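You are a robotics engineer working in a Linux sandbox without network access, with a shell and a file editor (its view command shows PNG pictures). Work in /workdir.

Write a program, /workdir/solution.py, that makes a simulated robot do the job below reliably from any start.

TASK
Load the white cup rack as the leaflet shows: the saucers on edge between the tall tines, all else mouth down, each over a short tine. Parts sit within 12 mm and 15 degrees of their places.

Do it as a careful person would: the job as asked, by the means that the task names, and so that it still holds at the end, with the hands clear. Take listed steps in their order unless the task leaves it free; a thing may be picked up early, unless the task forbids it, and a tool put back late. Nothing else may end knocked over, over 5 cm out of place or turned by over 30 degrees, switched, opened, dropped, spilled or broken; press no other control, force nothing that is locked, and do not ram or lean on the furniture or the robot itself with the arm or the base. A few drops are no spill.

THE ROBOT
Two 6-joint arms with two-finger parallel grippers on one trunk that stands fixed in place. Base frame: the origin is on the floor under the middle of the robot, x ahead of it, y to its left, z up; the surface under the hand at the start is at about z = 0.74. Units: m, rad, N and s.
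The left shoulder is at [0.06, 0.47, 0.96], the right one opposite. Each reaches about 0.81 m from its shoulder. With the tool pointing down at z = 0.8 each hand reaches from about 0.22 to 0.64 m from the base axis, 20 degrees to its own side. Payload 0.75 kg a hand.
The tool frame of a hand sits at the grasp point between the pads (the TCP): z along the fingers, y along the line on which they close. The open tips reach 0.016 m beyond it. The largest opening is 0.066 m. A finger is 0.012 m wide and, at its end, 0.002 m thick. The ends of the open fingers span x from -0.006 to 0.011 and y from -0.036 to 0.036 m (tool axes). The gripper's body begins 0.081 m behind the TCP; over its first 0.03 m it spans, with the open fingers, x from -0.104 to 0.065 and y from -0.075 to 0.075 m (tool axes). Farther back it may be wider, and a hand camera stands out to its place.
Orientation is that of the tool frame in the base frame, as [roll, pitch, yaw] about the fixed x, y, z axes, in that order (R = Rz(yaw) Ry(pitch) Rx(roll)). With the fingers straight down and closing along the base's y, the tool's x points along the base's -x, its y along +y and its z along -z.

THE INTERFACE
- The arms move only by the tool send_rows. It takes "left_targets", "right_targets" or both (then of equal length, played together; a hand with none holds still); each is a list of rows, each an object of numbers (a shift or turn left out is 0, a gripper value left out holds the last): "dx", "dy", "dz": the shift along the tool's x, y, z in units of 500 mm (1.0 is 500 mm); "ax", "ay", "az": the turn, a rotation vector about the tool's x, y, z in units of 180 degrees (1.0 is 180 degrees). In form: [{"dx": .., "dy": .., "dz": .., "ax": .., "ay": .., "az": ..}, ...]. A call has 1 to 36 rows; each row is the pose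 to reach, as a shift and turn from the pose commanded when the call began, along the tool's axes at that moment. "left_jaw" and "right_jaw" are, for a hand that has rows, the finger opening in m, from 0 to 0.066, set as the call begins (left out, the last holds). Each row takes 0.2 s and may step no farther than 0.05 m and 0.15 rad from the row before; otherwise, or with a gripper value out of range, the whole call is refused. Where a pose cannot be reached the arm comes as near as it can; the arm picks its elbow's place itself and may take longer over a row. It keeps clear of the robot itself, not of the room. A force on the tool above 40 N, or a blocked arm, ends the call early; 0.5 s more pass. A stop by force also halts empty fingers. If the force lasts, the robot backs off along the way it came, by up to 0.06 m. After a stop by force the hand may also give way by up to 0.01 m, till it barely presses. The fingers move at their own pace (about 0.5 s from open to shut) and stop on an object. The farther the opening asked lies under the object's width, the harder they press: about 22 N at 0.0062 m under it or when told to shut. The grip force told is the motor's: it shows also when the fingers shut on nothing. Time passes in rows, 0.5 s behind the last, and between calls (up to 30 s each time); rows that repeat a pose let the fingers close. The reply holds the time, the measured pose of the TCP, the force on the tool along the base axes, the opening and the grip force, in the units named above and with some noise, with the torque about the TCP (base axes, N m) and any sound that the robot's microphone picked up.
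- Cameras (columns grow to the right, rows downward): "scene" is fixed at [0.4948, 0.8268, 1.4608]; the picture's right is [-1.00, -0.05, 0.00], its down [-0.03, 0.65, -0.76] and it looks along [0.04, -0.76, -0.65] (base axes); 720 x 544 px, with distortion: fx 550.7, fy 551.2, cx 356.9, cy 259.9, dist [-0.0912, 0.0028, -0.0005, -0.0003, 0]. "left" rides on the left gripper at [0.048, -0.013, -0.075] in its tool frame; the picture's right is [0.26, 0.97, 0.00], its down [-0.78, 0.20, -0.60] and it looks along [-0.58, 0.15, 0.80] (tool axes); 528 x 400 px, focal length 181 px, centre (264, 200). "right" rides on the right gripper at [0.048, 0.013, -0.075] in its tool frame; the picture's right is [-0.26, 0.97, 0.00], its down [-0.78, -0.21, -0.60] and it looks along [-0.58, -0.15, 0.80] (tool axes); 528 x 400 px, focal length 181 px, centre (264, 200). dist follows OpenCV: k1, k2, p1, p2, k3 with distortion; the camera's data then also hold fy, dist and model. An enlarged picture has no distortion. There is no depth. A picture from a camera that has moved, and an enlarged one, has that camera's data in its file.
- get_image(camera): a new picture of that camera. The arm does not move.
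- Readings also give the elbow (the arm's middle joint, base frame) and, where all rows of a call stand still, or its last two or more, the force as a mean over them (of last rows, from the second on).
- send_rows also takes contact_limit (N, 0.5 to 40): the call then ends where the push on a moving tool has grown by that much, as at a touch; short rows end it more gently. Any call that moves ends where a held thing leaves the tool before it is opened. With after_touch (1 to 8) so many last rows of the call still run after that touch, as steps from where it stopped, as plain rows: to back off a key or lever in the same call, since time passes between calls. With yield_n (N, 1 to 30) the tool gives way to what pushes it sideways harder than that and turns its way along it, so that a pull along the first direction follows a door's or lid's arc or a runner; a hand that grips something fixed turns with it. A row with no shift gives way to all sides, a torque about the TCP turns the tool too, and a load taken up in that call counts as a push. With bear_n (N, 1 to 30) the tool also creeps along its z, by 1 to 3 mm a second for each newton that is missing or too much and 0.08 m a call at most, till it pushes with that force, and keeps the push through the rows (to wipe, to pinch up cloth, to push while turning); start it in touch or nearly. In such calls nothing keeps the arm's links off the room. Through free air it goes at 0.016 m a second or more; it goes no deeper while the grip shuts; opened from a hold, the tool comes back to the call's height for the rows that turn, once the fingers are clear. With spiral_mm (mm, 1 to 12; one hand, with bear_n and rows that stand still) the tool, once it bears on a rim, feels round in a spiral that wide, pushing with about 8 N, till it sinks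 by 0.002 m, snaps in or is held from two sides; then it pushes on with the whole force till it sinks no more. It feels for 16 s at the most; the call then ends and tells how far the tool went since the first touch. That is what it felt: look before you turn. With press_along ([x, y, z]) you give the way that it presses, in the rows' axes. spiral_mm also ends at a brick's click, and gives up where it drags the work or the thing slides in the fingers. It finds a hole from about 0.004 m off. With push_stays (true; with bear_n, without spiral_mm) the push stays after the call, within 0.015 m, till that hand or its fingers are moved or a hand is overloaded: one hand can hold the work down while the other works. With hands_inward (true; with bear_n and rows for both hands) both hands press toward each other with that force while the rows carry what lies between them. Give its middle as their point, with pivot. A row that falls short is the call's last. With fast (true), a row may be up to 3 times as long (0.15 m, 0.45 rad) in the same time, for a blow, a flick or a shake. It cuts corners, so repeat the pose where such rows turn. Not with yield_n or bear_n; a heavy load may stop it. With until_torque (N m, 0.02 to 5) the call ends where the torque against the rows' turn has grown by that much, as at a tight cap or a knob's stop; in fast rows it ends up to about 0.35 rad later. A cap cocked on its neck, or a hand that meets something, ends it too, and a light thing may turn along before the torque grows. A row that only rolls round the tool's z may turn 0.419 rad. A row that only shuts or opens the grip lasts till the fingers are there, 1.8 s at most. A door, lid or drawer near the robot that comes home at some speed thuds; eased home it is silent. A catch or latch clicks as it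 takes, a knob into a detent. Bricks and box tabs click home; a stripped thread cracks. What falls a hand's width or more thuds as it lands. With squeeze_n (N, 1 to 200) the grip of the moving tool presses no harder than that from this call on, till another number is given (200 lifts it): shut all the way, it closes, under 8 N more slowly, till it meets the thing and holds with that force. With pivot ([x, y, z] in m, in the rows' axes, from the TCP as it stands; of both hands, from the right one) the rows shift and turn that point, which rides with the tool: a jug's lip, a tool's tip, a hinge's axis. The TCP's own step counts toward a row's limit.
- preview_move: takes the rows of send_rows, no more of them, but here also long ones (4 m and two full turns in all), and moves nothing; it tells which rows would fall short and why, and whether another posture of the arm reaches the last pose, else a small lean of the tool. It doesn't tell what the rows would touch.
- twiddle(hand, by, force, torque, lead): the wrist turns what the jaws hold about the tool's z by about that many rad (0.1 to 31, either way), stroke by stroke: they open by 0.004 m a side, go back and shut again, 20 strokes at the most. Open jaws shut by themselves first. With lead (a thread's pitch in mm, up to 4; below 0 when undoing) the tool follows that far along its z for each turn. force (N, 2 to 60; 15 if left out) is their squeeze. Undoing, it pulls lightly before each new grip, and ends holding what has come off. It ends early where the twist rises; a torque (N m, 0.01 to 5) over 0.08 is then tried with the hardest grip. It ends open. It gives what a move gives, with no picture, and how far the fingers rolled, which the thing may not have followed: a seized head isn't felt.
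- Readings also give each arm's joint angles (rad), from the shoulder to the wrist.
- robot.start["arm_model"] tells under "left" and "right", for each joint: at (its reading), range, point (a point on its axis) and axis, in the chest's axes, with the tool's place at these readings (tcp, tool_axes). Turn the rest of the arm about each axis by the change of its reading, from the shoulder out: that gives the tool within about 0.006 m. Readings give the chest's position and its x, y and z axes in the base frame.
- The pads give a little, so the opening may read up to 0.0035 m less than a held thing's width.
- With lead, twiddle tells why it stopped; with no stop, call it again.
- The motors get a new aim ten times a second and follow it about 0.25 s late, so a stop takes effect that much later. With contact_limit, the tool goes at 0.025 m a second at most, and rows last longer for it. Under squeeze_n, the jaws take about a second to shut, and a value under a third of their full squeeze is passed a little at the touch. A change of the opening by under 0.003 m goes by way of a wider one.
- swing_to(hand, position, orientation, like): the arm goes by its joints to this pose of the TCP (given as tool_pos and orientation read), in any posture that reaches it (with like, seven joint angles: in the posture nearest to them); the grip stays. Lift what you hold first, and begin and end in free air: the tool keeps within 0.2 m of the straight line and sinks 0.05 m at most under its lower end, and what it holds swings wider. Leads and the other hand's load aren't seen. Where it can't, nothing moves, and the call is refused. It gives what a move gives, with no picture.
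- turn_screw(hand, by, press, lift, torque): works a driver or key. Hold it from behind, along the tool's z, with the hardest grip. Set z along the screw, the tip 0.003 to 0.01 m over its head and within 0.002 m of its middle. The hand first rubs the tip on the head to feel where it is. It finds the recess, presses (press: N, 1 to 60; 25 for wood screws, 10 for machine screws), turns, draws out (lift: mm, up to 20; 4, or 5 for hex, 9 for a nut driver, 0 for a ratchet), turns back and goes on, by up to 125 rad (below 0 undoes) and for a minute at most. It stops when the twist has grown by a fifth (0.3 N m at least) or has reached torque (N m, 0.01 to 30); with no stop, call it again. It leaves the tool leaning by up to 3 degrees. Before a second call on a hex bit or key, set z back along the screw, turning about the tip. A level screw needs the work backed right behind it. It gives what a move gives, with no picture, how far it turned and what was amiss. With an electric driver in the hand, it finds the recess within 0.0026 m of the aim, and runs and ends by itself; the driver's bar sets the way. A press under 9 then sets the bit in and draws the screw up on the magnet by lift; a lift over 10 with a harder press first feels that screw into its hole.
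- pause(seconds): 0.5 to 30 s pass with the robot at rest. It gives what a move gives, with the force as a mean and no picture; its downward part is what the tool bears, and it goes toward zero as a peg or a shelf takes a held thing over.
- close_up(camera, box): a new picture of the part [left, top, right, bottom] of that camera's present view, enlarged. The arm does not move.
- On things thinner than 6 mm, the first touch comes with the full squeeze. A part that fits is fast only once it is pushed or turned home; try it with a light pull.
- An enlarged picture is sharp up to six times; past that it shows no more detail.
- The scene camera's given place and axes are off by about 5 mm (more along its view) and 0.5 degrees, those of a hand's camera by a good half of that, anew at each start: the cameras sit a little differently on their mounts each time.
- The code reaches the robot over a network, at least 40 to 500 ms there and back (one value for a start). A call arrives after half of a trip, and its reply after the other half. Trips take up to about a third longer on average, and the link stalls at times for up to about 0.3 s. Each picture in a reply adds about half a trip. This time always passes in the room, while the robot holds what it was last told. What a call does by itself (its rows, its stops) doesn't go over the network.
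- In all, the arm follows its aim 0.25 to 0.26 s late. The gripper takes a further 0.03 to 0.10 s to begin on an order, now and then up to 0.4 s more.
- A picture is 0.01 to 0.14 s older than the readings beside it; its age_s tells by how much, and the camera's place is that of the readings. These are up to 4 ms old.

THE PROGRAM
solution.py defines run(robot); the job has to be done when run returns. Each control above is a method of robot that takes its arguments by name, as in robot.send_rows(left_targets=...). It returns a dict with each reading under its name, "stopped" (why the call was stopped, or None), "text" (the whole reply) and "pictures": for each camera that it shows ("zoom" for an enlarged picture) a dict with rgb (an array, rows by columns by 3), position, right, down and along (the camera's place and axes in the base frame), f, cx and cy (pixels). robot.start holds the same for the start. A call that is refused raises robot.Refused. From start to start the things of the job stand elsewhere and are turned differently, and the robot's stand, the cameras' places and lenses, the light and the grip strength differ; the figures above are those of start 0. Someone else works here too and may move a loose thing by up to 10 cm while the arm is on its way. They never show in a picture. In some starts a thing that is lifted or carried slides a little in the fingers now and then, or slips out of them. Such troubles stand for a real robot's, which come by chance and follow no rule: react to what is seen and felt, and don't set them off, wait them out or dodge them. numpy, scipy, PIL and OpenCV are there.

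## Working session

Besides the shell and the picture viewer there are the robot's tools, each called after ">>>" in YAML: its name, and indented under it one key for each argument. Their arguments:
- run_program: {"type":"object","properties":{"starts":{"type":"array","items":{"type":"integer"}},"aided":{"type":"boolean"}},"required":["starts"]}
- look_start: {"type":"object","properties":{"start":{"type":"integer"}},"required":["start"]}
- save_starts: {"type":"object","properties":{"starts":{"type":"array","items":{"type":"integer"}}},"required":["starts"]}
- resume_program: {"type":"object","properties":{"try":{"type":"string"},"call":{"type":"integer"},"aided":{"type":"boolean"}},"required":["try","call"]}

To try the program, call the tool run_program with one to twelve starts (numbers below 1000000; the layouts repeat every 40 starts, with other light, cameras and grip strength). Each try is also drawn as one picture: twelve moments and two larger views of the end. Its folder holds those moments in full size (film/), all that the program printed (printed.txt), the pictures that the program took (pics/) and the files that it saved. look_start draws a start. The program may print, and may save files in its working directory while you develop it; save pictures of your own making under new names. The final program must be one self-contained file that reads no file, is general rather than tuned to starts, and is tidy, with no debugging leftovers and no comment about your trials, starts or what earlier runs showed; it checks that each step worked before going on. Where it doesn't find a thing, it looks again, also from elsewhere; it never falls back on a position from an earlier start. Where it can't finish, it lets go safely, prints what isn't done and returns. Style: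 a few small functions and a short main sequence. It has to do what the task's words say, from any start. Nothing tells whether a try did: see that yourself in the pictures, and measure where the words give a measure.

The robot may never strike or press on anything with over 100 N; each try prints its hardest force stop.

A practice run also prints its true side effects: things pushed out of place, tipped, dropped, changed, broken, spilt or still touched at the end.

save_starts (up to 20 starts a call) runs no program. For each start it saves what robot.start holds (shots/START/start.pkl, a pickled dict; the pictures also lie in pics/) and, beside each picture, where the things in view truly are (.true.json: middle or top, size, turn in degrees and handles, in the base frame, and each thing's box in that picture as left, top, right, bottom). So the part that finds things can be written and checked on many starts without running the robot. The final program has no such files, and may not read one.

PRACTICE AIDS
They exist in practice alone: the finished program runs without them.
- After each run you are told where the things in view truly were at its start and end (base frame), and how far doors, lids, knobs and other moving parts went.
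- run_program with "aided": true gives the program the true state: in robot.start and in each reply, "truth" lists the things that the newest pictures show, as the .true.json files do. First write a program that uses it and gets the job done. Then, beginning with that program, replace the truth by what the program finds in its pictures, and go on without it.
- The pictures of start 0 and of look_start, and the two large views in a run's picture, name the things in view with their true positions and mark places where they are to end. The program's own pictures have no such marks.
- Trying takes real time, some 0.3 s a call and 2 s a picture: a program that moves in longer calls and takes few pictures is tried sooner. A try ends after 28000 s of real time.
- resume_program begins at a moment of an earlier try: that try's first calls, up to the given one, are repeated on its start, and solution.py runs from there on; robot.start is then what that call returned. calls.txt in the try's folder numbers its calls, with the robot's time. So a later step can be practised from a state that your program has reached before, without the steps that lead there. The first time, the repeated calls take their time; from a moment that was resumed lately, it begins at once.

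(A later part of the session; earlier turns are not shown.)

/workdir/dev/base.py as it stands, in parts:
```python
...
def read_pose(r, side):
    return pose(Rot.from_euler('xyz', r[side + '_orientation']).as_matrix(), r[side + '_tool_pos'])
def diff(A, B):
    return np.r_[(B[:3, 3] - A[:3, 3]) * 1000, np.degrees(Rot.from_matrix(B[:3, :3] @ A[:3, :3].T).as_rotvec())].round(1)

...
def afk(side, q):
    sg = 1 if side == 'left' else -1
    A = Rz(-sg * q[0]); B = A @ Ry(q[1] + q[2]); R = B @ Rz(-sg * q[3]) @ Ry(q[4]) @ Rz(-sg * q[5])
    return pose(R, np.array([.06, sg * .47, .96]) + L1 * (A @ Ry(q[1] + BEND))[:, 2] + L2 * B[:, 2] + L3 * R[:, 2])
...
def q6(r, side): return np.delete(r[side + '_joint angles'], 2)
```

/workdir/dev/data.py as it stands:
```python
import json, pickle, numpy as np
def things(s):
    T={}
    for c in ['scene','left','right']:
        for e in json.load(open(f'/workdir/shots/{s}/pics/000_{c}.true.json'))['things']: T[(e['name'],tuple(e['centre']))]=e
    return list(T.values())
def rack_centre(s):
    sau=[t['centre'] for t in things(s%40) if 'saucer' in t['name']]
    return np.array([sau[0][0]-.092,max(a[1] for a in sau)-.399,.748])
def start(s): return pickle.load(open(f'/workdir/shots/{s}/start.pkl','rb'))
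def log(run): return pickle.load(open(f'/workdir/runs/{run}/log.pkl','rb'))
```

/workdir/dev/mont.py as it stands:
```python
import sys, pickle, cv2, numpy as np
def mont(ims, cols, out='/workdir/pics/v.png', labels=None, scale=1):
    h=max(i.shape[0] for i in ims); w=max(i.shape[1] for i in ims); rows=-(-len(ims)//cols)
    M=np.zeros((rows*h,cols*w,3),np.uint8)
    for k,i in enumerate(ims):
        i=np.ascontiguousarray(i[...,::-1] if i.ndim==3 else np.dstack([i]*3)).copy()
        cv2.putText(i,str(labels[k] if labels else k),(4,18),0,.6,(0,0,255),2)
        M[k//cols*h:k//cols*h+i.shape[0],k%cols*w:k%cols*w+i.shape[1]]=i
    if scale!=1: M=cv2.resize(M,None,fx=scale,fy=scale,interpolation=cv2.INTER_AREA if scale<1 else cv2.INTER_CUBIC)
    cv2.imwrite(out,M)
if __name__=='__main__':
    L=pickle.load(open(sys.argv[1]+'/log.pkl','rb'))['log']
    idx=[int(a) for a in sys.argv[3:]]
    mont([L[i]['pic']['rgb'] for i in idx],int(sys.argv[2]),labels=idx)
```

```bash
cd /workdir; cat > dev/t8.py <<'EOF'
from base import *
import data,glob
run=sorted(glob.glob('runs/*'))[-1]
rec=pickle.load(open(run+'/rec.pkl','rb'))
cur=None
for k,(tag,t,qc,qm,Tc,Tm,F) in enumerate(rec):
    if isinstance(tag,str):
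        if cur is not None: print(); cur=None
        print(tag,t,((qm-qc)*1000).round(0),diff(Tc,Tm),F)
    else:
        if tag!=cur: print('\n' if cur is not None else '',' j',tag,end=': '); cur=tag
        print(int(round((qm-qc)[tag]*1000)),end=' ')
for e in data.log(run[5:])['log']: print(diff(afk('left',q6(e['read'],'left')),read_pose(e['read'],'left'))[:3],(np.linalg.inv(read_pose(e['read'],'left'))@np.r_[e['pic']['position'],1])[:3])
EOF
python3 dev/t8.py
```

```text
near 3.3 [ 4. 40. -5.  0.  7. -1.] [ -2.1  -1.2 -13.8   0.8   2.2  -0.2] [14.1, -5.7, -0.7]
wait 5.0 [ 3. 39. -1.  0.  5. -1.] [ -2.3  -0.6 -13.8   0.8   2.2  -0.2] [13.2, -5.5, -1.4]
wait 6.6 [ 3. 37. -1.  0.  3. -1.] [ -2.4  -0.5 -13.7   0.7   2.1  -0.2] [12.7, -4.6, -1.2]
wait 8.3 [ 3. 37. -0.  0.  3. -1.] [ -2.5  -0.3 -13.6   0.7   2.1  -0.2] [11.8, -4.3, -1.9]
wait 10.0 [ 3. 37. -0.  0.  3. -1.] [ -2.5  -0.2 -13.5   0.7   2.1  -0.2] [9.8, -4.6, -1.8]
  j 0: -5 -1 -6 -1 5 1 3 3 2 3 4 1 -3 -2 -3 -3 
  j 1: 22 14 6 2 11 19 27 35 43 41 38 38 30 20 12 4 
  j 2: -2 -2 -6 -5 3 9 10 9 8 8 7 8 3 -3 0 -1 
  j 3: -7 -3 -1 -1 8 0 4 5 3 7 5 4 -8 -6 -4 -5 
  j 4: -7 -3 -3 -6 8 7 9 10 12 10 13 8 1 -1 -2 0 
  j 5: -11 -11 -5 -9 3 0 3 -4 -1 4 0 2 -8 -8 -3 -4 
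z 95.2 [ 1.  2.  2.  2. -1. -3.] [-1.3 -0.1 -1.  -0.   0.1 -0.1] [0.3, 0.4, 4.8]
z 96.1 [ 1.  4. -3.  2.  9. -3.] [-1.  -0.2 -0.1  0.1  0.4 -0.2] [1.1, 0.0, 6.4]
z 97.0 [ 1.  1. -2.  2.  8. -3.] [-1.8  0.1 -0.3  0.1  0.4 -0.2] [1.3, -0.8, 6.6]
z 97.8 [ 1. 40. 11.  2. -5. -3.] [ -4.3   0.9 -18.    0.8   2.5  -0.1] [0.3, 0.1, -7.7]
wait 101.4 [ 1. 35.  7. -0. -2. -3.] [ -3.9   0.9 -15.6   0.7   2.2  -0.1] [5.1, -2.0, -6.4]
wait 105.3 [-1. 34.  7. -0. -0. -4.] [ -3.5   0.8 -14.3   0.7   2.1  -0.1] [5.0, -1.7, -5.6]
wait 109.2 [-1. 32.  6. -0. -0. -4.] [ -3.1   1.  -13.7   0.6   2.   -0.1] [4.8, -1.5, -5.6]
far 111.8 [-4. 16. -0.  1. 18. -2.] [ -0.9   4.3 -13.5   1.2   1.5   0.2] [-20.4, 17.1, 0.8]
wait 113.5 [-4. 18. -2.  1. 18. -2.] [ -0.8   3.8 -13.2   1.2   1.4   0.2] [-18.0, 16.1, 0.1]
wait 115.2 [-3. 18. -3.  2. 18. -2.] [ -0.6   3.5 -13.    1.1   1.3   0.1] [-14.0, 11.9, 1.4]
wait 116.8 [-3. 18. -3.  2. 16. -2.] [ -0.7   3.2 -13.    1.1   1.3   0.1] [-11.1, 10.7, 1.8]
wait 118.5 [-3. 19. -5.  2. 16. -2.] [ -0.7   3.  -13.1   1.1   1.3   0.1] [-10.8, 10.4, 2.1]
  j 0: -4 1 0 0 3 2 3 3 2 5 4 5 0 -1 0 -3 
  j 1: 11 9 9 1 15 30 41 49 54 60 61 57 47 41 34 23 
  j 2: 6 -7 16 10 2 -13 15 16 8 16 -4 9 5 9 -29 12 
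  j 3: -8 -13 -9 -13 1 1 1 -3 7 7 10 8 -2 5 0 -3 
  j 4: -1 15 -4 -4 1 6 20 9 9 17 15 26 15 0 4 -3 
  j 5: -11 -7 -8 -5 0 2 9 1 1 4 6 -5 -10 -4 -6 -11 
z 205.1 [-1. 23.  4.  4.  8. -9.] [ -2.6   2.1 -19.1   1.3   1.4  -0.2] [10.8, -8.9, 2.7]
z 206.0 [-1. 19. 14.  4.  4. -9.] [ -3.4   2.7 -18.9   1.3   1.4  -0.2] [11.5, -10.3, 2.1]
z 206.8 [-1. 12.  1.  4. 10. -9.] [ -2.    2.  -10.5   0.8   1.   -0.3] [6.0, -5.4, 4.2]
z 207.7 [ -1.  21.  45.   4. -19.  -9.] [ -3.8   3.3 -32.5   1.8   2.   -0.3] [-11.9, 8.1, -4.3]
wait 211.4 [ -1.  21.  42.   4. -15.  -9.] [ -3.5   3.7 -30.9   1.7   2.1  -0.2] [-6.1, 3.8, -3.6]
wait 215.3 [ -3.  21.  37.   6. -14.  -9.] [ -3.    3.5 -28.9   1.6   1.9  -0.2] [-8.3, 6.2, -4.0]
wait 219.2 [ -3.  21.  35.   6. -12.  -9.] [ -3.    3.6 -28.    1.5   1.9  -0.2] [-4.8, 3.4, -2.3]
H 222.7 [ -3.  45.  -3.  -5. -11.   0.] [  2.6  -0.  -24.8   2.2   1.7   0.3] [11.2, -9.5, -7.4]
wait 224.3 [-3. 44. -2. -3. -9. -2.] [  2.3   0.1 -24.6   2.2   1.7   0.3] [10.1, -8.9, -7.5]
wait 226.0 [-1. 44.  0. -3. -9. -2.] [  2.1   0.3 -24.4   2.1   1.7   0.3] [9.5, -8.4, -7.1]
wait 227.7 [-1. 42.  0. -3. -9. -2.] [  1.8   0.3 -24.1   2.1   1.7   0.2] [8.9, -7.2, -6.9]
wait 229.3 [-1. 42.  2. -3. -9. -2.] [  1.7   0.2 -23.7   2.1   1.7   0.3] [7.9, -6.8, -6.7]
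  j 0: -4 -2 -3 -2 3 4 5 9 3 1 2 1 -3 -3 -4 -3 
  j 1: 27 19 11 3 11 19 27 35 43 46 45 46 38 30 22 14 
  j 2: -6 -4 -6 -7 1 5 6 4 6 6 5 6 -2 -7 -8 -3 
  j 3: -8 -10 -11 -9 -1 -5 2 4 4 5 -4 3 -11 -12 -7 -5 
  j 4: -10 -5 -13 -10 2 2 0 -2 3 1 1 4 -6 -11 -14 -18 
  j 5: 4 -1 4 3 8 11 11 4 3 3 3 5 0 0 -2 -2 
z 315.2 [ -0.   5.  -4. -13. -10.   9.] [-0.4 -0.5 -3.6  0.7  0.3 -0.2] [-1.0, -0.7, 5.4]
z 316.1 [ -0.   4.  -7.  -9. -13.   9.] [ 0.9 -0.7 -3.2  0.7  0.3 -0. ] [-0.4, 0.2, 5.4]
z 317.0 [ -0.   4.  -4.  -8. -11.   5.] [ 0.7 -0.5 -3.   0.7  0.2  0.1] [1.7, -1.5, 4.9]
z 317.9 [-0. 49.  2.  2.  0. -5.] [  0.2  -0.3 -27.    1.9   2.   -0. ] [1.6, -0.5, -8.4]
wait 321.5 [-0. 47.  2. -0. -2. -3.] [  0.3  -0.7 -25.6   1.9   1.9  -0. ] [2.4, -1.0, -8.8]
wait 325.4 [ 2. 45.  0. -0. -2. -3.] [  0.1  -0.9 -24.2   1.9   1.8  -0. ] [3.6, -2.3, -8.0]
wait 329.3 [ 2. 44.  0. -0. -4. -3.] [  0.1  -1.3 -23.2   1.8   1.7  -0.1] [3.6, -3.4, -7.0]
[-0.8  0.4 -0.7] [ 0.0473 -0.0126 -0.0749]
[-0.3 -0.6  0.2] [ 0.0473 -0.0122 -0.0747]
[-0.3 -0.2 -0.2] [ 0.0472 -0.0126 -0.0749]
[0.2 0.3 0.5] [ 0.0477 -0.012  -0.0743]
[-0.5 -0.4  0.5] [ 0.0476 -0.0121 -0.0742]
[-0.5 -0.2  0.8] [ 0.0475 -0.012  -0.0742]
[-0.6 -0.2  0.7] [ 0.048  -0.0119 -0.0747]
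[-0.2  0.4  0.3] [ 0.0482 -0.0116 -0.0745]
[-0.4  0.   1.1] [ 0.0483 -0.0121 -0.0749]
```

```bash
cd /workdir
mkdir -p src; cat > src/10_geom.py <<'EOF'
"""Load the cup rack: saucers into the slots, cups, glasses and egg cups mouth down over their tines."""
import warnings

import cv2
import numpy as np
from scipy.optimize import least_squares
from scipy.spatial.transform import Rotation

warnings.filterwarnings("ignore", "Gimbal lock")
X, Y, Z = np.eye(3)


class Trouble(Exception):
    """A step did not work."""


# ---------------------------------------------------------------- geometry

def unit(v):
    v = np.asarray(v, float)
    return v / np.linalg.norm(v, axis=-1, keepdims=True)


def turn(vector):
    """Rotation matrix of a rotation vector."""
    return cv2.Rodrigues(np.array(vector, float))[0]


def turn_of(matrix):
    return Rotation.from_matrix(matrix).as_rotvec()


def angle(a, b):
    return np.arccos(np.clip(unit(a) @ unit(b), -1, 1))


def pose(rotation, position):
    out = np.eye(4)
    out[:3, :3], out[:3, 3] = rotation, position
    return out


def small(six):
    """Pose of a shift and a rotation vector."""
    return pose(turn(six[3:]), six[:3])


def frame(position, z, y):
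    """Pose with the given z axis and its y axis as near to y as can be."""
    z = unit(z)
    y = unit(y - z * (z @ y))
    return pose(np.column_stack([np.cross(y, z), y, z]), position)


def shifted(where, by):
    return pose(where[:3, :3], where[:3, 3] + by)


def apply(where, points):
    return np.asarray(points) @ where[:3, :3].T + where[:3, 3]


def inverse(where):
    return pose(where[:3, :3].T, -where[:3, :3].T @ where[:3, 3])


def between(a, b, step, step_turn):
    """Evenly spaced poses from a (left out) to b."""
    shift, spin = b[:3, 3] - a[:3, 3], turn_of(b[:3, :3] @ a[:3, :3].T)
    n = int(np.ceil(max(np.linalg.norm(shift) / step, np.linalg.norm(spin) / step_turn, 1)))
    return [pose(turn(spin * i / n) @ a[:3, :3], a[:3, 3] + shift * i / n) for i in range(1, n + 1)]


def ring(count):
    """Unit vectors round the z axis."""
    a = np.arange(count) * 2 * np.pi / count
    return np.column_stack([np.cos(a), np.sin(a), 0 * a])

EOF
cat > src/20_view.py <<'EOF'

# ---------------------------------------------------------------- pictures

class View:
    """A picture and the pose of its camera: `told` as read, `pose` as believed."""

    def __init__(self, picture):
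        self.rgb = picture["rgb"]
        self.focal = np.array([picture["f"], picture.get("fy", picture["f"])])
        self.centre = np.array([picture["cx"], picture["cy"]])
        self.bend = picture.get("dist", np.zeros(2))[:2]
        self.told = self.pose = frame(picture["position"], picture["along"], picture["down"])

    def project(self, points, camera=None):
        """Pixels of points; those behind the camera fall far outside the picture."""
        local = apply(inverse(self.pose if camera is None else camera), points)
        flat = local[..., :2] / np.maximum(local[..., 2:], 1e-4)
        r2 = np.minimum((flat ** 2).sum(-1, keepdims=True), 1)
        return self.centre + self.focal * flat * (1 + r2 * (self.bend[0] + r2 * self.bend[1]))

    def holds(self, pixels, margin=2):
        return ((pixels > margin) & (pixels < np.array(self.rgb.shape[1::-1]) - 1 - margin)).all(-1)

    def scale(self, points):
        """Pixels per metre at these points."""
        return self.focal[0] / np.maximum((points - self.pose[:3, 3]) @ self.pose[:3, 2], 0.02)

    def chroma(self, blur):
        """Logarithms of the red, green and blue layers."""
        return np.moveaxis(np.log(cv2.GaussianBlur(self.rgb.astype(np.float32), (0, 0), blur) + 8), 2, 0)


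def sample(layer, pixels):
    """Values of a picture layer at any array of pixels; NaN outside the picture."""
    flat = np.clip(pixels.reshape(-1, 2), -9, 9999).astype(np.float32)
    padded = np.vstack([flat, np.zeros((-len(flat) % 1024, 2), np.float32)]).reshape(-1, 1024, 2)
    values = cv2.remap(layer, padded, None, cv2.INTER_LINEAR, borderValue=np.nan) if len(flat) else flat
    return values.ravel()[:len(flat)].reshape(pixels.shape[:-1])

EOF
cat > src/30_arm.py <<'EOF'

# ---------------------------------------------------------------- arms

UPPER_ARM, FOREARM, HAND, ELBOW_BEND = 0.30594, 0.3, 0.1997, 0.1974
OPEN = 0.066
PLAY = np.array([0.003, 0.0, 0.005, 0.005, 0.005, 0.005])  # by which friction holds each joint back


class Arm:
    """One arm. Its poses are true ones: the joint readings corrected by the calibrated offsets."""

    def __init__(self, robot, side):
        self.robot, self.side, self.sign = robot, side, 1 if side == "left" else -1
        model = robot.start["arm_model"][side]
        self.shoulder = np.add(robot.start["chest position"], model["point"][1])
        self.limits = np.delete(model["range"], 2, 0)
        self.offset = np.zeros(6)
        self.read(robot.start)
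        self.aim, self.way, self.trim = self.joints.copy(), np.zeros(6), np.zeros(6)
        self.told_mount = self.mount = inverse(self.forward(self.joints)) @ View(robot.start["pictures"][side]).told

    def forward(self, q):
        """Tool pose at these joint angles."""
        waist = turn(-self.sign * q[0] * Z)
        forearm = waist @ turn((q[1] + q[2]) * Y)
        tool = forearm @ turn(-self.sign * q[3] * Z) @ turn(q[4] * Y) @ turn(-self.sign * q[5] * Z)
        elbow = self.shoulder + UPPER_ARM * waist @ turn((q[1] + ELBOW_BEND) * Y) @ Z
        return pose(tool, elbow + FOREARM * forearm[:, 2] + HAND * tool[:, 2])

    def solve(self, tool):
        """Joint angles for a tool pose, the elbow up and the wrist bent the usual way."""
        wrist = tool[:3, 3] - HAND * tool[:3, 2] - self.shoulder
        far, heading, slope = np.linalg.norm(wrist), np.arctan2(wrist[1], wrist[0]), angle(wrist, Z)
        upper = slope - np.arccos(min(1, (UPPER_ARM ** 2 + far ** 2 - FOREARM ** 2) / (2 * UPPER_ARM * far)))
        lower = slope + np.arccos(min(1, (FOREARM ** 2 + far ** 2 - UPPER_ARM ** 2) / (2 * FOREARM * far)))
        m = (turn(heading * Z) @ turn(lower * Y)).T @ tool[:3, :3]
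        return np.array([-self.sign * heading, upper - ELBOW_BEND, lower - upper + ELBOW_BEND,
                         -self.sign * np.arctan2(m[1, 2], m[0, 2]), np.arccos(np.clip(m[2, 2], -1, 1)),
                         -self.sign * np.arctan2(m[2, 1], -m[2, 0])])

    def reaches(self, tool, spare=0.0):
        """Whether the pose keeps clear of the joints' limits, the stretched arm and the straight wrist."""
        q = self.solve(tool)
        within = ((q > self.limits[:, 0] + 0.1 + spare) & (q < self.limits[:, 1] - 0.1 - spare)).all()
        return within and q[2] > 0.42 + spare and q[4] > 0.2 + spare

    def read(self, reply):
        self.reply, self.width = reply, reply[self.side + "_width"]
        self.joints = np.delete(reply[self.side + "_joint angles"], 2)

    @property
    def pose(self):
        return self.forward(self.joints + self.offset)

    def lag(self, q):
        """How far the command must lead the joints on their present way; lifting takes the most."""
        reach = np.linalg.norm((self.forward(q)[:3, 3] - self.shoulder)[:2])
        lead = PLAY * self.way
        lead[1] = -0.018 - 0.05 * reach if self.way[1] < 0 else -0.003
        return lead

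    def follow(self, path, jaw=None, rest=1):
        """Send the arm along these true joint angles and let it rest for some rows."""
        poses, last = [self.forward(self.aim)], self.joints + self.offset
        for q in path:
            self.way = np.where(np.abs(q - last) > 0.002, np.sign(q - last), self.way)
            self.aim, last = q - self.offset + self.lag(q) + self.trim, q
            self.aim[2] = max(self.aim[2], 0.3)
            poses += between(poses[-1], self.forward(self.aim), 0.045, 0.14)
        self.send(poses + poses[-1:] * rest, jaw)

    def send(self, poses, jaw=None):
        """Command these poses; the first is the one commanded last."""
        for first in range(0, len(poses) - 1, 36):
            steps = [inverse(poses[first]) @ p for p in poses[first + 1:first + 37]]
            rows = [dict(zip(("dx", "dy", "dz", "ax", "ay", "az"),
                             np.r_[s[:3, 3] / 0.5, turn_of(s[:3, :3]) / np.pi].tolist())) for s in steps]
            order = {self.side + "_targets": rows} | ({} if jaw is None else {self.side + "_jaw": float(jaw)})
            self.read(self.robot.send_rows(**order))
            if self.reply["stopped"]:
                self.aim, self.way, self.trim = self.joints.copy(), np.zeros(6), np.zeros(6)
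                raise Trouble(f"the {self.side} arm was stopped: {self.reply['stopped']}")

    def line(self, goal, step=0.03, **options):
        """Move the tool straight to a pose."""
        self.follow([self.solve(p) for p in between(self.pose, goal, step, step * 3.5)], **options)

    def swing(self, goal, **options):
        """Move to a pose joint by joint."""
        here, there = self.joints + self.offset, self.solve(goal)
        count = int(np.abs((there - here) / [0.07, 0.07, 0.09, 0.13, 0.13, 0.13]).max()) + 1
        self.trim = np.zeros(6)
        self.follow(np.linspace(here, there, count + 1)[1:], **options)

    def miss(self, goal):
        return np.linalg.norm(goal[:3, 3] - self.pose[:3, 3])

    def settle(self, goal, within=0.0015, tries=5):
        """Trim the command until the tool stands at a pose that it is close to."""
        q = self.solve(goal)
        for _ in range(tries):
            if self.miss(goal) < within:
                break
            short = q - self.offset - self.joints
            self.trim += np.where(short * self.way >= 0, short, 0) * 0.8
            self.follow([q])

    def jaw(self, opening, rest=3):
        self.send([self.forward(self.aim)] * (rest + 1), opening)

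    def camera(self, view, offset=None, mount=None):
        """True pose of the hand's camera when a picture was taken."""
        q = self.solve(view.told @ inverse(self.told_mount))
        return self.forward(q + (self.offset if offset is None else offset)) @ (self.mount if mount is None else mount)

EOF
cat > src/40_rack.py <<'EOF'

# ---------------------------------------------------------------- the rack as a measuring rule

TABLE, MAT, RACK_FLOOR = 0.740, 0.748, 0.008
WIRE, GRID = 0.004, (0.0165, 0.0455)
SLOTS = [np.array([0.0743, 0.0125 + 0.045 * i, RACK_FLOOR]) for i in range(4)]
HANDLE = np.array([[-0.1415, y, 0.056] for y in np.linspace(-0.06, 0.06, 13)])


def rack_wires():
    """Points on the rack's wires in its own frame, the wires' directions, and which repeat with the grid."""
    wires = [((16.5 * i, -175, 6), (16.5 * i, 175, 6)) for i in range(-8, 9)]
    wires += [((-130, 45.5 * i, 2), (130, 45.5 * i, 2)) for i in range(-4, 5)]
    floor = len(wires)
    for side in (-1, 1):
        for z in (28, 52):
            wires += [((-130, side * 186.3, z), (130, side * 186.3, z)),
                      ((side * 140.2, -175, z), (side * 140.2, 175, z))]
        wires += [((x, 1000 * s[1] + side * 10.1, 30), (x, 1000 * s[1] + side * 10.1, 86))
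                  for x in (49.5, 99) for s in SLOTS]
    points, ways, repeats = [], [], []
    for i, (a, b) in enumerate(np.array(wires) / 1000):
        count = int(np.linalg.norm(b - a) / 0.008)
        points += list(np.linspace(a, b, count))
        ways += [unit(b - a)] * count
        repeats += [i < floor] * count
    return np.array(points), np.array(ways), np.array(repeats)


WIRES, WIRE_WAYS, IN_GRID = rack_wires()


def match_wires(view, camera, search):
    """Wire points seen within `search` metres of where a camera at that pose in the rack's frame expects them.

    Gives their indices, their pixels, the wires' normals in the picture and the wires' widths there."""
    pixels = view.project(WIRES, camera)
    index = np.flatnonzero(view.holds(pixels, 4))
    points, pixels = WIRES[index], pixels[index]
    sideways = unit(np.cross(WIRE_WAYS[index], points - camera[:3, 3]))
    normals = unit(view.project(points + WIRE_WAYS[index] * 1e-3, camera) - pixels + 1e-9)[:, ::-1] * [1, -1]
    widths = np.abs(((view.project(points + sideways * WIRE, camera) - pixels) * normals).sum(1))[:, None]
    steps = np.linspace(-1, 1, 41) * search / WIRE * widths
    white = view.rgb.min(2).astype(np.float32)
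    left, *core, right = [sample(white, pixels[:, None] + normals[:, None] * (steps + o)[..., None])
                          for o in (-np.maximum(0.9 * widths, 2), -0.3 * widths, 0.3 * widths,
                                    np.maximum(0.9 * widths, 2))]
    ridge = np.nan_to_num(np.mean(core, 0) - (left + right) / 2)
    rows, best = np.arange(len(index)), ridge.argmax(1)
    clear = (ridge - 0.2 * np.minimum(left, right) - 0.6 * np.abs(left - right))[rows, best] > 6
    good = clear & (best > 0) & (best < 40)
    return index[good], (pixels + normals * steps[rows, best][:, None])[good], normals[good], widths[good, 0]


def fit_rack(view, camera, searches=(0.006, 0.004, 0.0025)):
    """Refine a camera's pose in the rack's frame; also gives the indices of the wire points that agree."""
    for search in searches:
        index, pixels, normals, widths = match_wires(view, camera, search)
        if len(index) < 40:
            return camera, index[:0]

        def misses(d):
            off = ((view.project(WIRES[index], camera @ small(d)) - pixels) * normals).sum(1)
            return np.r_[off * WIRE / widths, 0.1 * d[:3]] * 1000

        fit = least_squares(misses, np.zeros(6), loss="cauchy", f_scale=150 * search, x_scale=0.01, max_nfev=10)
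        camera = camera @ small(fit.x)
    return camera, index[np.abs(fit.fun[:-3]) < 0.8]


def handle_layer(view):
    red, green, blue = view.chroma(1)
    return ((blue - red > 0.6) & (blue - green > 0.3) & (blue > 3.8)).astype(np.float32)


def lock_rack(view, camera, spread):
    """Like fit_rack, for a camera that may be turned by `spread`: lock on the grid, then count off its wires."""
    lines = cv2.morphologyEx(view.rgb.min(2), cv2.MORPH_TOPHAT, np.ones((9, 9), np.uint8)).clip(0, 80)
    lines = lines.astype(np.float32)
    lines = cv2.GaussianBlur(lines, (0, 0), 1.2) - 0.7 * cv2.GaussianBlur(lines, (0, 0), 6)
    steps = np.linspace(-spread, spread, 25)
    turns = np.stack(np.meshgrid(steps, steps, steps[::2]), -1).reshape(-1, 3)
    spins = Rotation.from_rotvec(turns).as_matrix()
    wires, handle = (view.project(apply(inverse(camera), p) @ spins, np.eye(4)) for p in (WIRES[::4], HANDLE))
    score = np.nansum(sample(lines, wires), 1) + 100 * np.nansum(sample(handle_layer(view), handle), 1)
    fits = []
    for _ in range(3):
        best = score.argmax()
        fits.append(fit_rack(view, camera @ pose(spins[best], 0), (0.008, 0.006, 0.004, 0.0025)))
        score[np.linalg.norm(turns - turns[best], axis=1) < spread / 4] = -np.inf
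    camera = max(fits, key=lambda fit: len(fit[1]))[0]
    aliases = [shifted(camera, [i * GRID[0], j * GRID[1], 0]) for i in range(-3, 4) for j in (-1, 0, 1)]
    return fit_rack(view, max(aliases, key=lambda c: len(match_wires(view, c, 0.0012)[0])), (0.004, 0.0025))

EOF
cat > dev/lib.py <<'EOF'
import glob, sys, pickle, numpy as np
sys.path.insert(0,'/workdir/dev')
for f in sorted(glob.glob('/workdir/src/[1-8]*.py')): exec(compile(open(f).read(),f,'exec'))
import data
from mont import mont
np.set_printoptions(precision=4, suppress=True, linewidth=200)
def diff(A, B): return np.r_[(B[:3, 3] - A[:3, 3]) * 1000, np.degrees(turn_of(B[:3, :3] @ A[:3, :3].T))].round(1)
class Fake:
    def __init__(s,start): s.start=start
def dots(im,px,col=(255,0,0),r=1):
    for u in px.reshape(-1,2):
        if np.abs(u).max()<5000: cv2.circle(im,tuple(np.round(u).astype(int).tolist()),r,col,-1)
    return im
EOF
cat > dev/t9.py <<'EOF'
from lib import *
import time
out=[]
for run in ('007_start0','007_start1'):
    Lg=data.log(run); R=pose(np.eye(3),data.rack_centre(int(run[-1]))+[.002,0,0]); t=time.time()
    for i,e in enumerate(Lg['log'][:46]):
        v=View(e['pic']); c,ok=lock_rack(v,inverse(R)@v.told,.11 if i<44 else .025)
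        al=sorted([len(match_wires(v,shifted(c,[a*GRID[0],b*GRID[1],0]),.0012)[0]) for a in (-1,0,1) for b in (-1,0,1)])[::-1]
        out.append((run,i,R,c,ok))
        if i%2==0 or i>43: print(i,e['cam'][0],len(ok),al[:2],diff(v.told,R@c))
    print(time.time()-t)
pickle.dump(out,open('dev/poses3.pkl','wb'))
EOF
export OMP_NUM_THREADS=1 OPENBLAS_NUM_THREADS=1; python3 dev/t9.py
```

```text
0 l 587 [636, 547] [-5.7  5.2  2.2  0.6  1.1  2.2]
2 l 728 [767, 712] [-14.1  -3.8   6.   -2.1   0.1  -0. ]
4 l 584 [640, 556] [-9.4  5.4  2.9  0.1  0.9  2.5]
6 l 711 [781, 695] [-3.9  0.7  4.9  0.7 -0.1  2.8]
8 l 736 [788, 694] [-14.6  -6.7   5.3  -2.1  -1.    0.5]
10 l 705 [773, 658] [-12.1   1.8   3.1  -0.3  -1.    2.3]
12 l 666 [754, 646] [-8.1  2.2  4.8 -0.5 -0.4  2.5]
14 l 706 [774, 667] [-14.6  -8.4   3.3  -2.2  -0.7  -0.1]
16 l 505 [554, 537] [-14.1  -2.4   1.   -2.4   0.1  -0.3]
18 l 585 [640, 553] [-11.4   5.9   0.3  -0.    0.7   2.2]
20 l 403 [453, 364] [-7.   4.8  4.1  0.1  0.9  2.3]
22 r 579 [623, 619] [  0.5 -40.4  -0.6  -0.9  -0.8   2.2]
24 r 533 [578, 559] [-1.1  0.  -3.6 -1.6  1.1  1.7]
26 r 536 [592, 533] [-0.8 -0.5 -1.  -1.8 -0.3  1.7]
28 r 595 [639, 551] [-0.3  3.9  0.2 -1.  -1.2  1.8]
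30 r 522 [561, 508] [ 4.1 -1.1  0.7 -2.7 -0.1  0.6]
32 r 713 [749, 701] [ 0.6  0.4 -4.7 -2.4  0.1  1.4]
34 r 777 [815, 709] [ 1.6  0.6 -1.5 -1.5 -0.3  1.6]
36 r 592 [632, 615] [ 2.   2.6  2.  -1.5 -0.4  1.9]
38 r 709 [757, 682] [ 1.3  3.8 -0.  -1.  -0.4  2.1]
40 r 747 [792, 729] [ 0.7  2.8 -0.1 -1.6 -0.2  0.6]
42 r 640 [738, 642] [ 0.8 -1.5 -2.7 -1.2  0.6  2. ]
44 s 863 [938, 852] [ 3.7 -6.2 -3.3 -0.3  0.2  0.1]
45 s 965 [1014, 892] [ 3.3 -6.2 -3.7 -0.4  0.2  0.1]
144.9833390712738
0 l 690 [734, 674] [ 0.3 -1.6 -5.2 -0.1 -1.  -0.6]
2 l 689 [712, 641] [ 5.5 -2.2 -4.8 -0.2 -0.4 -0.7]
4 l 599 [681, 617] [ 5.9 -1.9 -4.2 -0.4 -1.  -0.7]
6 l 586 [625, 583] [-3.1  0.4 -5.7 -0.4 -0.7 -0.7]
8 l 715 [762, 681] [ 6.4 -2.9 -3.4  0.1 -0.4 -0.7]
10 l 598 [638, 621] [ 2.  -7.8  0.1 -0.4 -0.5 -1. ]
12 l 675 [731, 662] [ 3.5 -5.4 -1.  -0.3 -0.5 -0.9]
14 l 667 [709, 665] [-13.   -1.9  -4.9  -0.5  -0.5  -0.8]
16 l 615 [645, 622] [ 0.9  1.  -6.9 -0.3 -0.4 -0.8]
18 l 651 [719, 630] [ 4.9 -3.8  0.3 -0.4 -1.  -0.8]
20 l 766 [825, 733] [ 4.2 -3.6 -2.1 -0.5 -0.7 -0.8]
22 r 669 [707, 655] [ -2.5   6.4 -13.   -5.    1.8   0.9]
24 r 800 [876, 812] [-1.   2.5 -9.8 -4.   0.5  2.5]
26 r 702 [796, 750] [ 2.4  7.1 -5.6 -4.7 -0.5  0.2]
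28 r 625 [662, 578] [ -4.6   3.1 -12.8  -4.3   0.6   2.3]
30 r 701 [823, 746] [ -2.2   1.1 -12.4  -3.9   3.    1.5]
32 r 883 [971, 885] [ -1.7   3.7 -10.8  -4.8   0.1   1.5]
34 r 683 [785, 751] [  3.  -40.9  -5.3  -3.7  -0.9   1.8]
36 r 836 [940, 851] [-0.4  6.2 -6.5 -4.7 -0.1  1.6]
38 r 941 [1027, 927] [ 2.6  4.9 -6.5 -4.7 -1.5 -0.3]
40 r 539 [593, 556] [ -1.9   3.4 -13.5  -4.4   2.4   1. ]
42 r 556 [603, 538] [ 0.7  7.5  1.2  0.9 -4.3  2.1]
44 s 945 [1007, 885] [ 2.1 -0.4  0.1  0.2 -0.2 -0.6]
45 s 1024 [1042, 916] [ 2.1 -0.7  0.5  0.2 -0.2 -0.6]
152.50545692443848
```

```bash
cd /workdir && ls && ls src dev runs && wc -l src/*.py
```

```text
dev
layouts.txt
pics
runs
shots
solution.py
src
start0
dev:
P.pkl
base.py
data.py
e1.py
e2.py
e3.py
e4.py
lib.py
mont.py
poses.pkl
poses2.pkl
poses3.pkl
rackfit.py
t1.py
t2.py
t3.py
t4.py
t5.py
t6.py
t7.py
t8.py
t9.py

runs:
002_start1
004_start0
005_start0
006_start0
007_start0
007_start1
008_start3

src:
10_geom.py
20_view.py
30_arm.py
40_rack.py
   78 src/10_geom.py
   39 src/20_view.py
  115 src/30_arm.py
   94 src/40_rack.py
  326 total
```

```bash
cd /workdir && cat src/10_geom.py src/20_view.py src/30_arm.py
```

```text
"""Load the cup rack: saucers into the slots, cups, glasses and egg cups mouth down over their tines."""
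import warnings

import cv2
import numpy as np
from scipy.optimize import least_squares
from scipy.spatial.transform import Rotation

warnings.filterwarnings("ignore", "Gimbal lock")
X, Y, Z = np.eye(3)


class Trouble(Exception):
    """A step did not work."""


# ---------------------------------------------------------------- geometry

def unit(v):
    v = np.asarray(v, float)
    return v / np.linalg.norm(v, axis=-1, keepdims=True)


def turn(vector):
    """Rotation matrix of a rotation vector."""
    return cv2.Rodrigues(np.array(vector, float))[0]


def turn_of(matrix):
    return Rotation.from_matrix(matrix).as_rotvec()


def angle(a, b):
    return np.arccos(np.clip(unit(a) @ unit(b), -1, 1))


def pose(rotation, position):
    out = np.eye(4)
    out[:3, :3], out[:3, 3] = rotation, position
    return out


def small(six):
    """Pose of a shift and a rotation vector."""
    return pose(turn(six[3:]), six[:3])


def frame(position, z, y):
    """Pose with the given z axis and its y axis as near to y as can be."""
    z = unit(z)
    y = unit(y - z * (z @ y))
    return pose(np.column_stack([np.cross(y, z), y, z]), position)


def shifted(where, by):
    return pose(where[:3, :3], where[:3, 3] + by)


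def apply(where, points):
    return np.asarray(points) @ where[:3, :3].T + where[:3, 3]


def inverse(where):
    return pose(where[:3, :3].T, -where[:3, :3].T @ where[:3, 3])


def between(a, b, step, step_turn):
    """Evenly spaced poses from a (left out) to b."""
    shift, spin = b[:3, 3] - a[:3, 3], turn_of(b[:3, :3] @ a[:3, :3].T)
    n = int(np.ceil(max(np.linalg.norm(shift) / step, np.linalg.norm(spin) / step_turn, 1)))
    return [pose(turn(spin * i / n) @ a[:3, :3], a[:3, 3] + shift * i / n) for i in range(1, n + 1)]


def ring(count):
    """Unit vectors round the z axis."""
    a = np.arange(count) * 2 * np.pi / count
    return np.column_stack([np.cos(a), np.sin(a), 0 * a])


# ---------------------------------------------------------------- pictures

class View:
    """A picture and the pose of its camera: `told` as read, `pose` as believed."""

    def __init__(self, picture):
        self.rgb = picture["rgb"]
        self.focal = np.array([picture["f"], picture.get("fy", picture["f"])])
        self.centre = np.array([picture["cx"], picture["cy"]])
        self.bend = picture.get("dist", np.zeros(2))[:2]
        self.told = self.pose = frame(picture["position"], picture["along"], picture["down"])

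    def project(self, points, camera=None):
        """Pixels of points; those behind the camera fall far outside the picture."""
        local = apply(inverse(self.pose if camera is None else camera), points)
        flat = local[..., :2] / np.maximum(local[..., 2:], 1e-4)
        r2 = np.minimum((flat ** 2).sum(-1, keepdims=True), 1)
        return self.centre + self.focal * flat * (1 + r2 * (self.bend[0] + r2 * self.bend[1]))

    def holds(self, pixels, margin=2):
        return ((pixels > margin) & (pixels < np.array(self.rgb.shape[1::-1]) - 1 - margin)).all(-1)

    def scale(self, points):
        """Pixels per metre at these points."""
        return self.focal[0] / np.maximum((points - self.pose[:3, 3]) @ self.pose[:3, 2], 0.02)

    def chroma(self, blur):
        """Logarithms of the red, green and blue layers."""
        return np.moveaxis(np.log(cv2.GaussianBlur(self.rgb.astype(np.float32), (0, 0), blur) + 8), 2, 0)


def sample(layer, pixels):
    """Values of a picture layer at any array of pixels; NaN outside the picture."""
    flat = np.clip(pixels.reshape(-1, 2), -9, 9999).astype(np.float32)
    padded = np.vstack([flat, np.zeros((-len(flat) % 1024, 2), np.float32)]).reshape(-1, 1024, 2)
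    values = cv2.remap(layer, padded, None, cv2.INTER_LINEAR, borderValue=np.nan) if len(flat) else flat
    return values.ravel()[:len(flat)].reshape(pixels.shape[:-1])


# ---------------------------------------------------------------- arms

UPPER_ARM, FOREARM, HAND, ELBOW_BEND = 0.30594, 0.3, 0.1997, 0.1974
OPEN = 0.066
PLAY = np.array([0.003, 0.0, 0.005, 0.005, 0.005, 0.005])  # by which friction holds each joint back


class Arm:
    """One arm. Its poses are true ones: the joint readings corrected by the calibrated offsets."""

    def __init__(self, robot, side):
        self.robot, self.side, self.sign = robot, side, 1 if side == "left" else -1
        model = robot.start["arm_model"][side]
        self.shoulder = np.add(robot.start["chest position"], model["point"][1])
        self.limits = np.delete(model["range"], 2, 0)
        self.offset = np.zeros(6)
        self.read(robot.start)
        self.aim, self.way, self.trim = self.joints.copy(), np.zeros(6), np.zeros(6)
        self.told_mount = self.mount = inverse(self.forward(self.joints)) @ View(robot.start["pictures"][side]).told

    def forward(self, q):
        """Tool pose at these joint angles."""
        waist = turn(-self.sign * q[0] * Z)
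        forearm = waist @ turn((q[1] + q[2]) * Y)
        tool = forearm @ turn(-self.sign * q[3] * Z) @ turn(q[4] * Y) @ turn(-self.sign * q[5] * Z)
        elbow = self.shoulder + UPPER_ARM * waist @ turn((q[1] + ELBOW_BEND) * Y) @ Z
        return pose(tool, elbow + FOREARM * forearm[:, 2] + HAND * tool[:, 2])

    def solve(self, tool):
        """Joint angles for a tool pose, the elbow up and the wrist bent the usual way."""
        wrist = tool[:3, 3] - HAND * tool[:3, 2] - self.shoulder
        far, heading, slope = np.linalg.norm(wrist), np.arctan2(wrist[1], wrist[0]), angle(wrist, Z)
        upper = slope - np.arccos(min(1, (UPPER_ARM ** 2 + far ** 2 - FOREARM ** 2) / (2 * UPPER_ARM * far)))
        lower = slope + np.arccos(min(1, (FOREARM ** 2 + far ** 2 - UPPER_ARM ** 2) / (2 * FOREARM * far)))
        m = (turn(heading * Z) @ turn(lower * Y)).T @ tool[:3, :3]
        return np.array([-self.sign * heading, upper - ELBOW_BEND, lower - upper + ELBOW_BEND,
                         -self.sign * np.arctan2(m[1, 2], m[0, 2]), np.arccos(np.clip(m[2, 2], -1, 1)),
                         -self.sign * np.arctan2(m[2, 1], -m[2, 0])])

    def reaches(self, tool, spare=0.0):
        """Whether the pose keeps clear of the joints' limits, the stretched arm and the straight wrist."""
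        q = self.solve(tool)
        within = ((q > self.limits[:, 0] + 0.1 + spare) & (q < self.limits[:, 1] - 0.1 - spare)).all()
        return within and q[2] > 0.42 + spare and q[4] > 0.2 + spare

    def read(self, reply):
        self.reply, self.width = reply, reply[self.side + "_width"]
        self.joints = np.delete(reply[self.side + "_joint angles"], 2)

    @property
    def pose(self):
        return self.forward(self.joints + self.offset)

    def lag(self, q):
        """How far the command must lead the joints on their present way; lifting takes the most."""
        reach = np.linalg.norm((self.forward(q)[:3, 3] - self.shoulder)[:2])
        lead = PLAY * self.way
        lead[1] = -0.018 - 0.05 * reach if self.way[1] < 0 else -0.003
        return lead

    def follow(self, path, jaw=None, rest=1):
        """Send the arm along these true joint angles and let it rest for some rows."""
        poses, last = [self.forward(self.aim)], self.joints + self.offset
        for q in path:
            self.way = np.where(np.abs(q - last) > 0.002, np.sign(q - last), self.way)
            self.aim, last = q - self.offset + self.lag(q) + self.trim, q
            self.aim[2] = max(self.aim[2], 0.3)
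            poses += between(poses[-1], self.forward(self.aim), 0.045, 0.14)
        self.send(poses + poses[-1:] * rest, jaw)

    def send(self, poses, jaw=None):
        """Command these poses; the first is the one commanded last."""
        for first in range(0, len(poses) - 1, 36):
            steps = [inverse(poses[first]) @ p for p in poses[first + 1:first + 37]]
            rows = [dict(zip(("dx", "dy", "dz", "ax", "ay", "az"),
                             np.r_[s[:3, 3] / 0.5, turn_of(s[:3, :3]) / np.pi].tolist())) for s in steps]
            order = {self.side + "_targets": rows} | ({} if jaw is None else {self.side + "_jaw": float(jaw)})
            self.read(self.robot.send_rows(**order))
            if self.reply["stopped"]:
                self.aim, self.way, self.trim = self.joints.copy(), np.zeros(6), np.zeros(6)
                raise Trouble(f"the {self.side} arm was stopped: {self.reply['stopped']}")

    def line(self, goal, step=0.03, **options):
        """Move the tool straight to a pose."""
        self.follow([self.solve(p) for p in between(self.pose, goal, step, step * 3.5)], **options)

    def swing(self, goal, **options):
        """Move to a pose joint by joint."""
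        here, there = self.joints + self.offset, self.solve(goal)
        count = int(np.abs((there - here) / [0.07, 0.07, 0.09, 0.13, 0.13, 0.13]).max()) + 1
        self.trim = np.zeros(6)
        self.follow(np.linspace(here, there, count + 1)[1:], **options)

    def miss(self, goal):
        return np.linalg.norm(goal[:3, 3] - self.pose[:3, 3])

    def settle(self, goal, within=0.0015, tries=5):
        """Trim the command until the tool stands at a pose that it is close to."""
        q = self.solve(goal)
        for _ in range(tries):
            if self.miss(goal) < within:
                break
            short = q - self.offset - self.joints
            self.trim += np.where(short * self.way >= 0, short, 0) * 0.8
            self.follow([q])

    def jaw(self, opening, rest=3):
        self.send([self.forward(self.aim)] * (rest + 1), opening)

    def camera(self, view, offset=None, mount=None):
        """True pose of the hand's camera when a picture was taken."""
        q = self.solve(view.told @ inverse(self.told_mount))
        return self.forward(q + (self.offset if offset is None else offset)) @ (self.mount if mount is None else mount)
```

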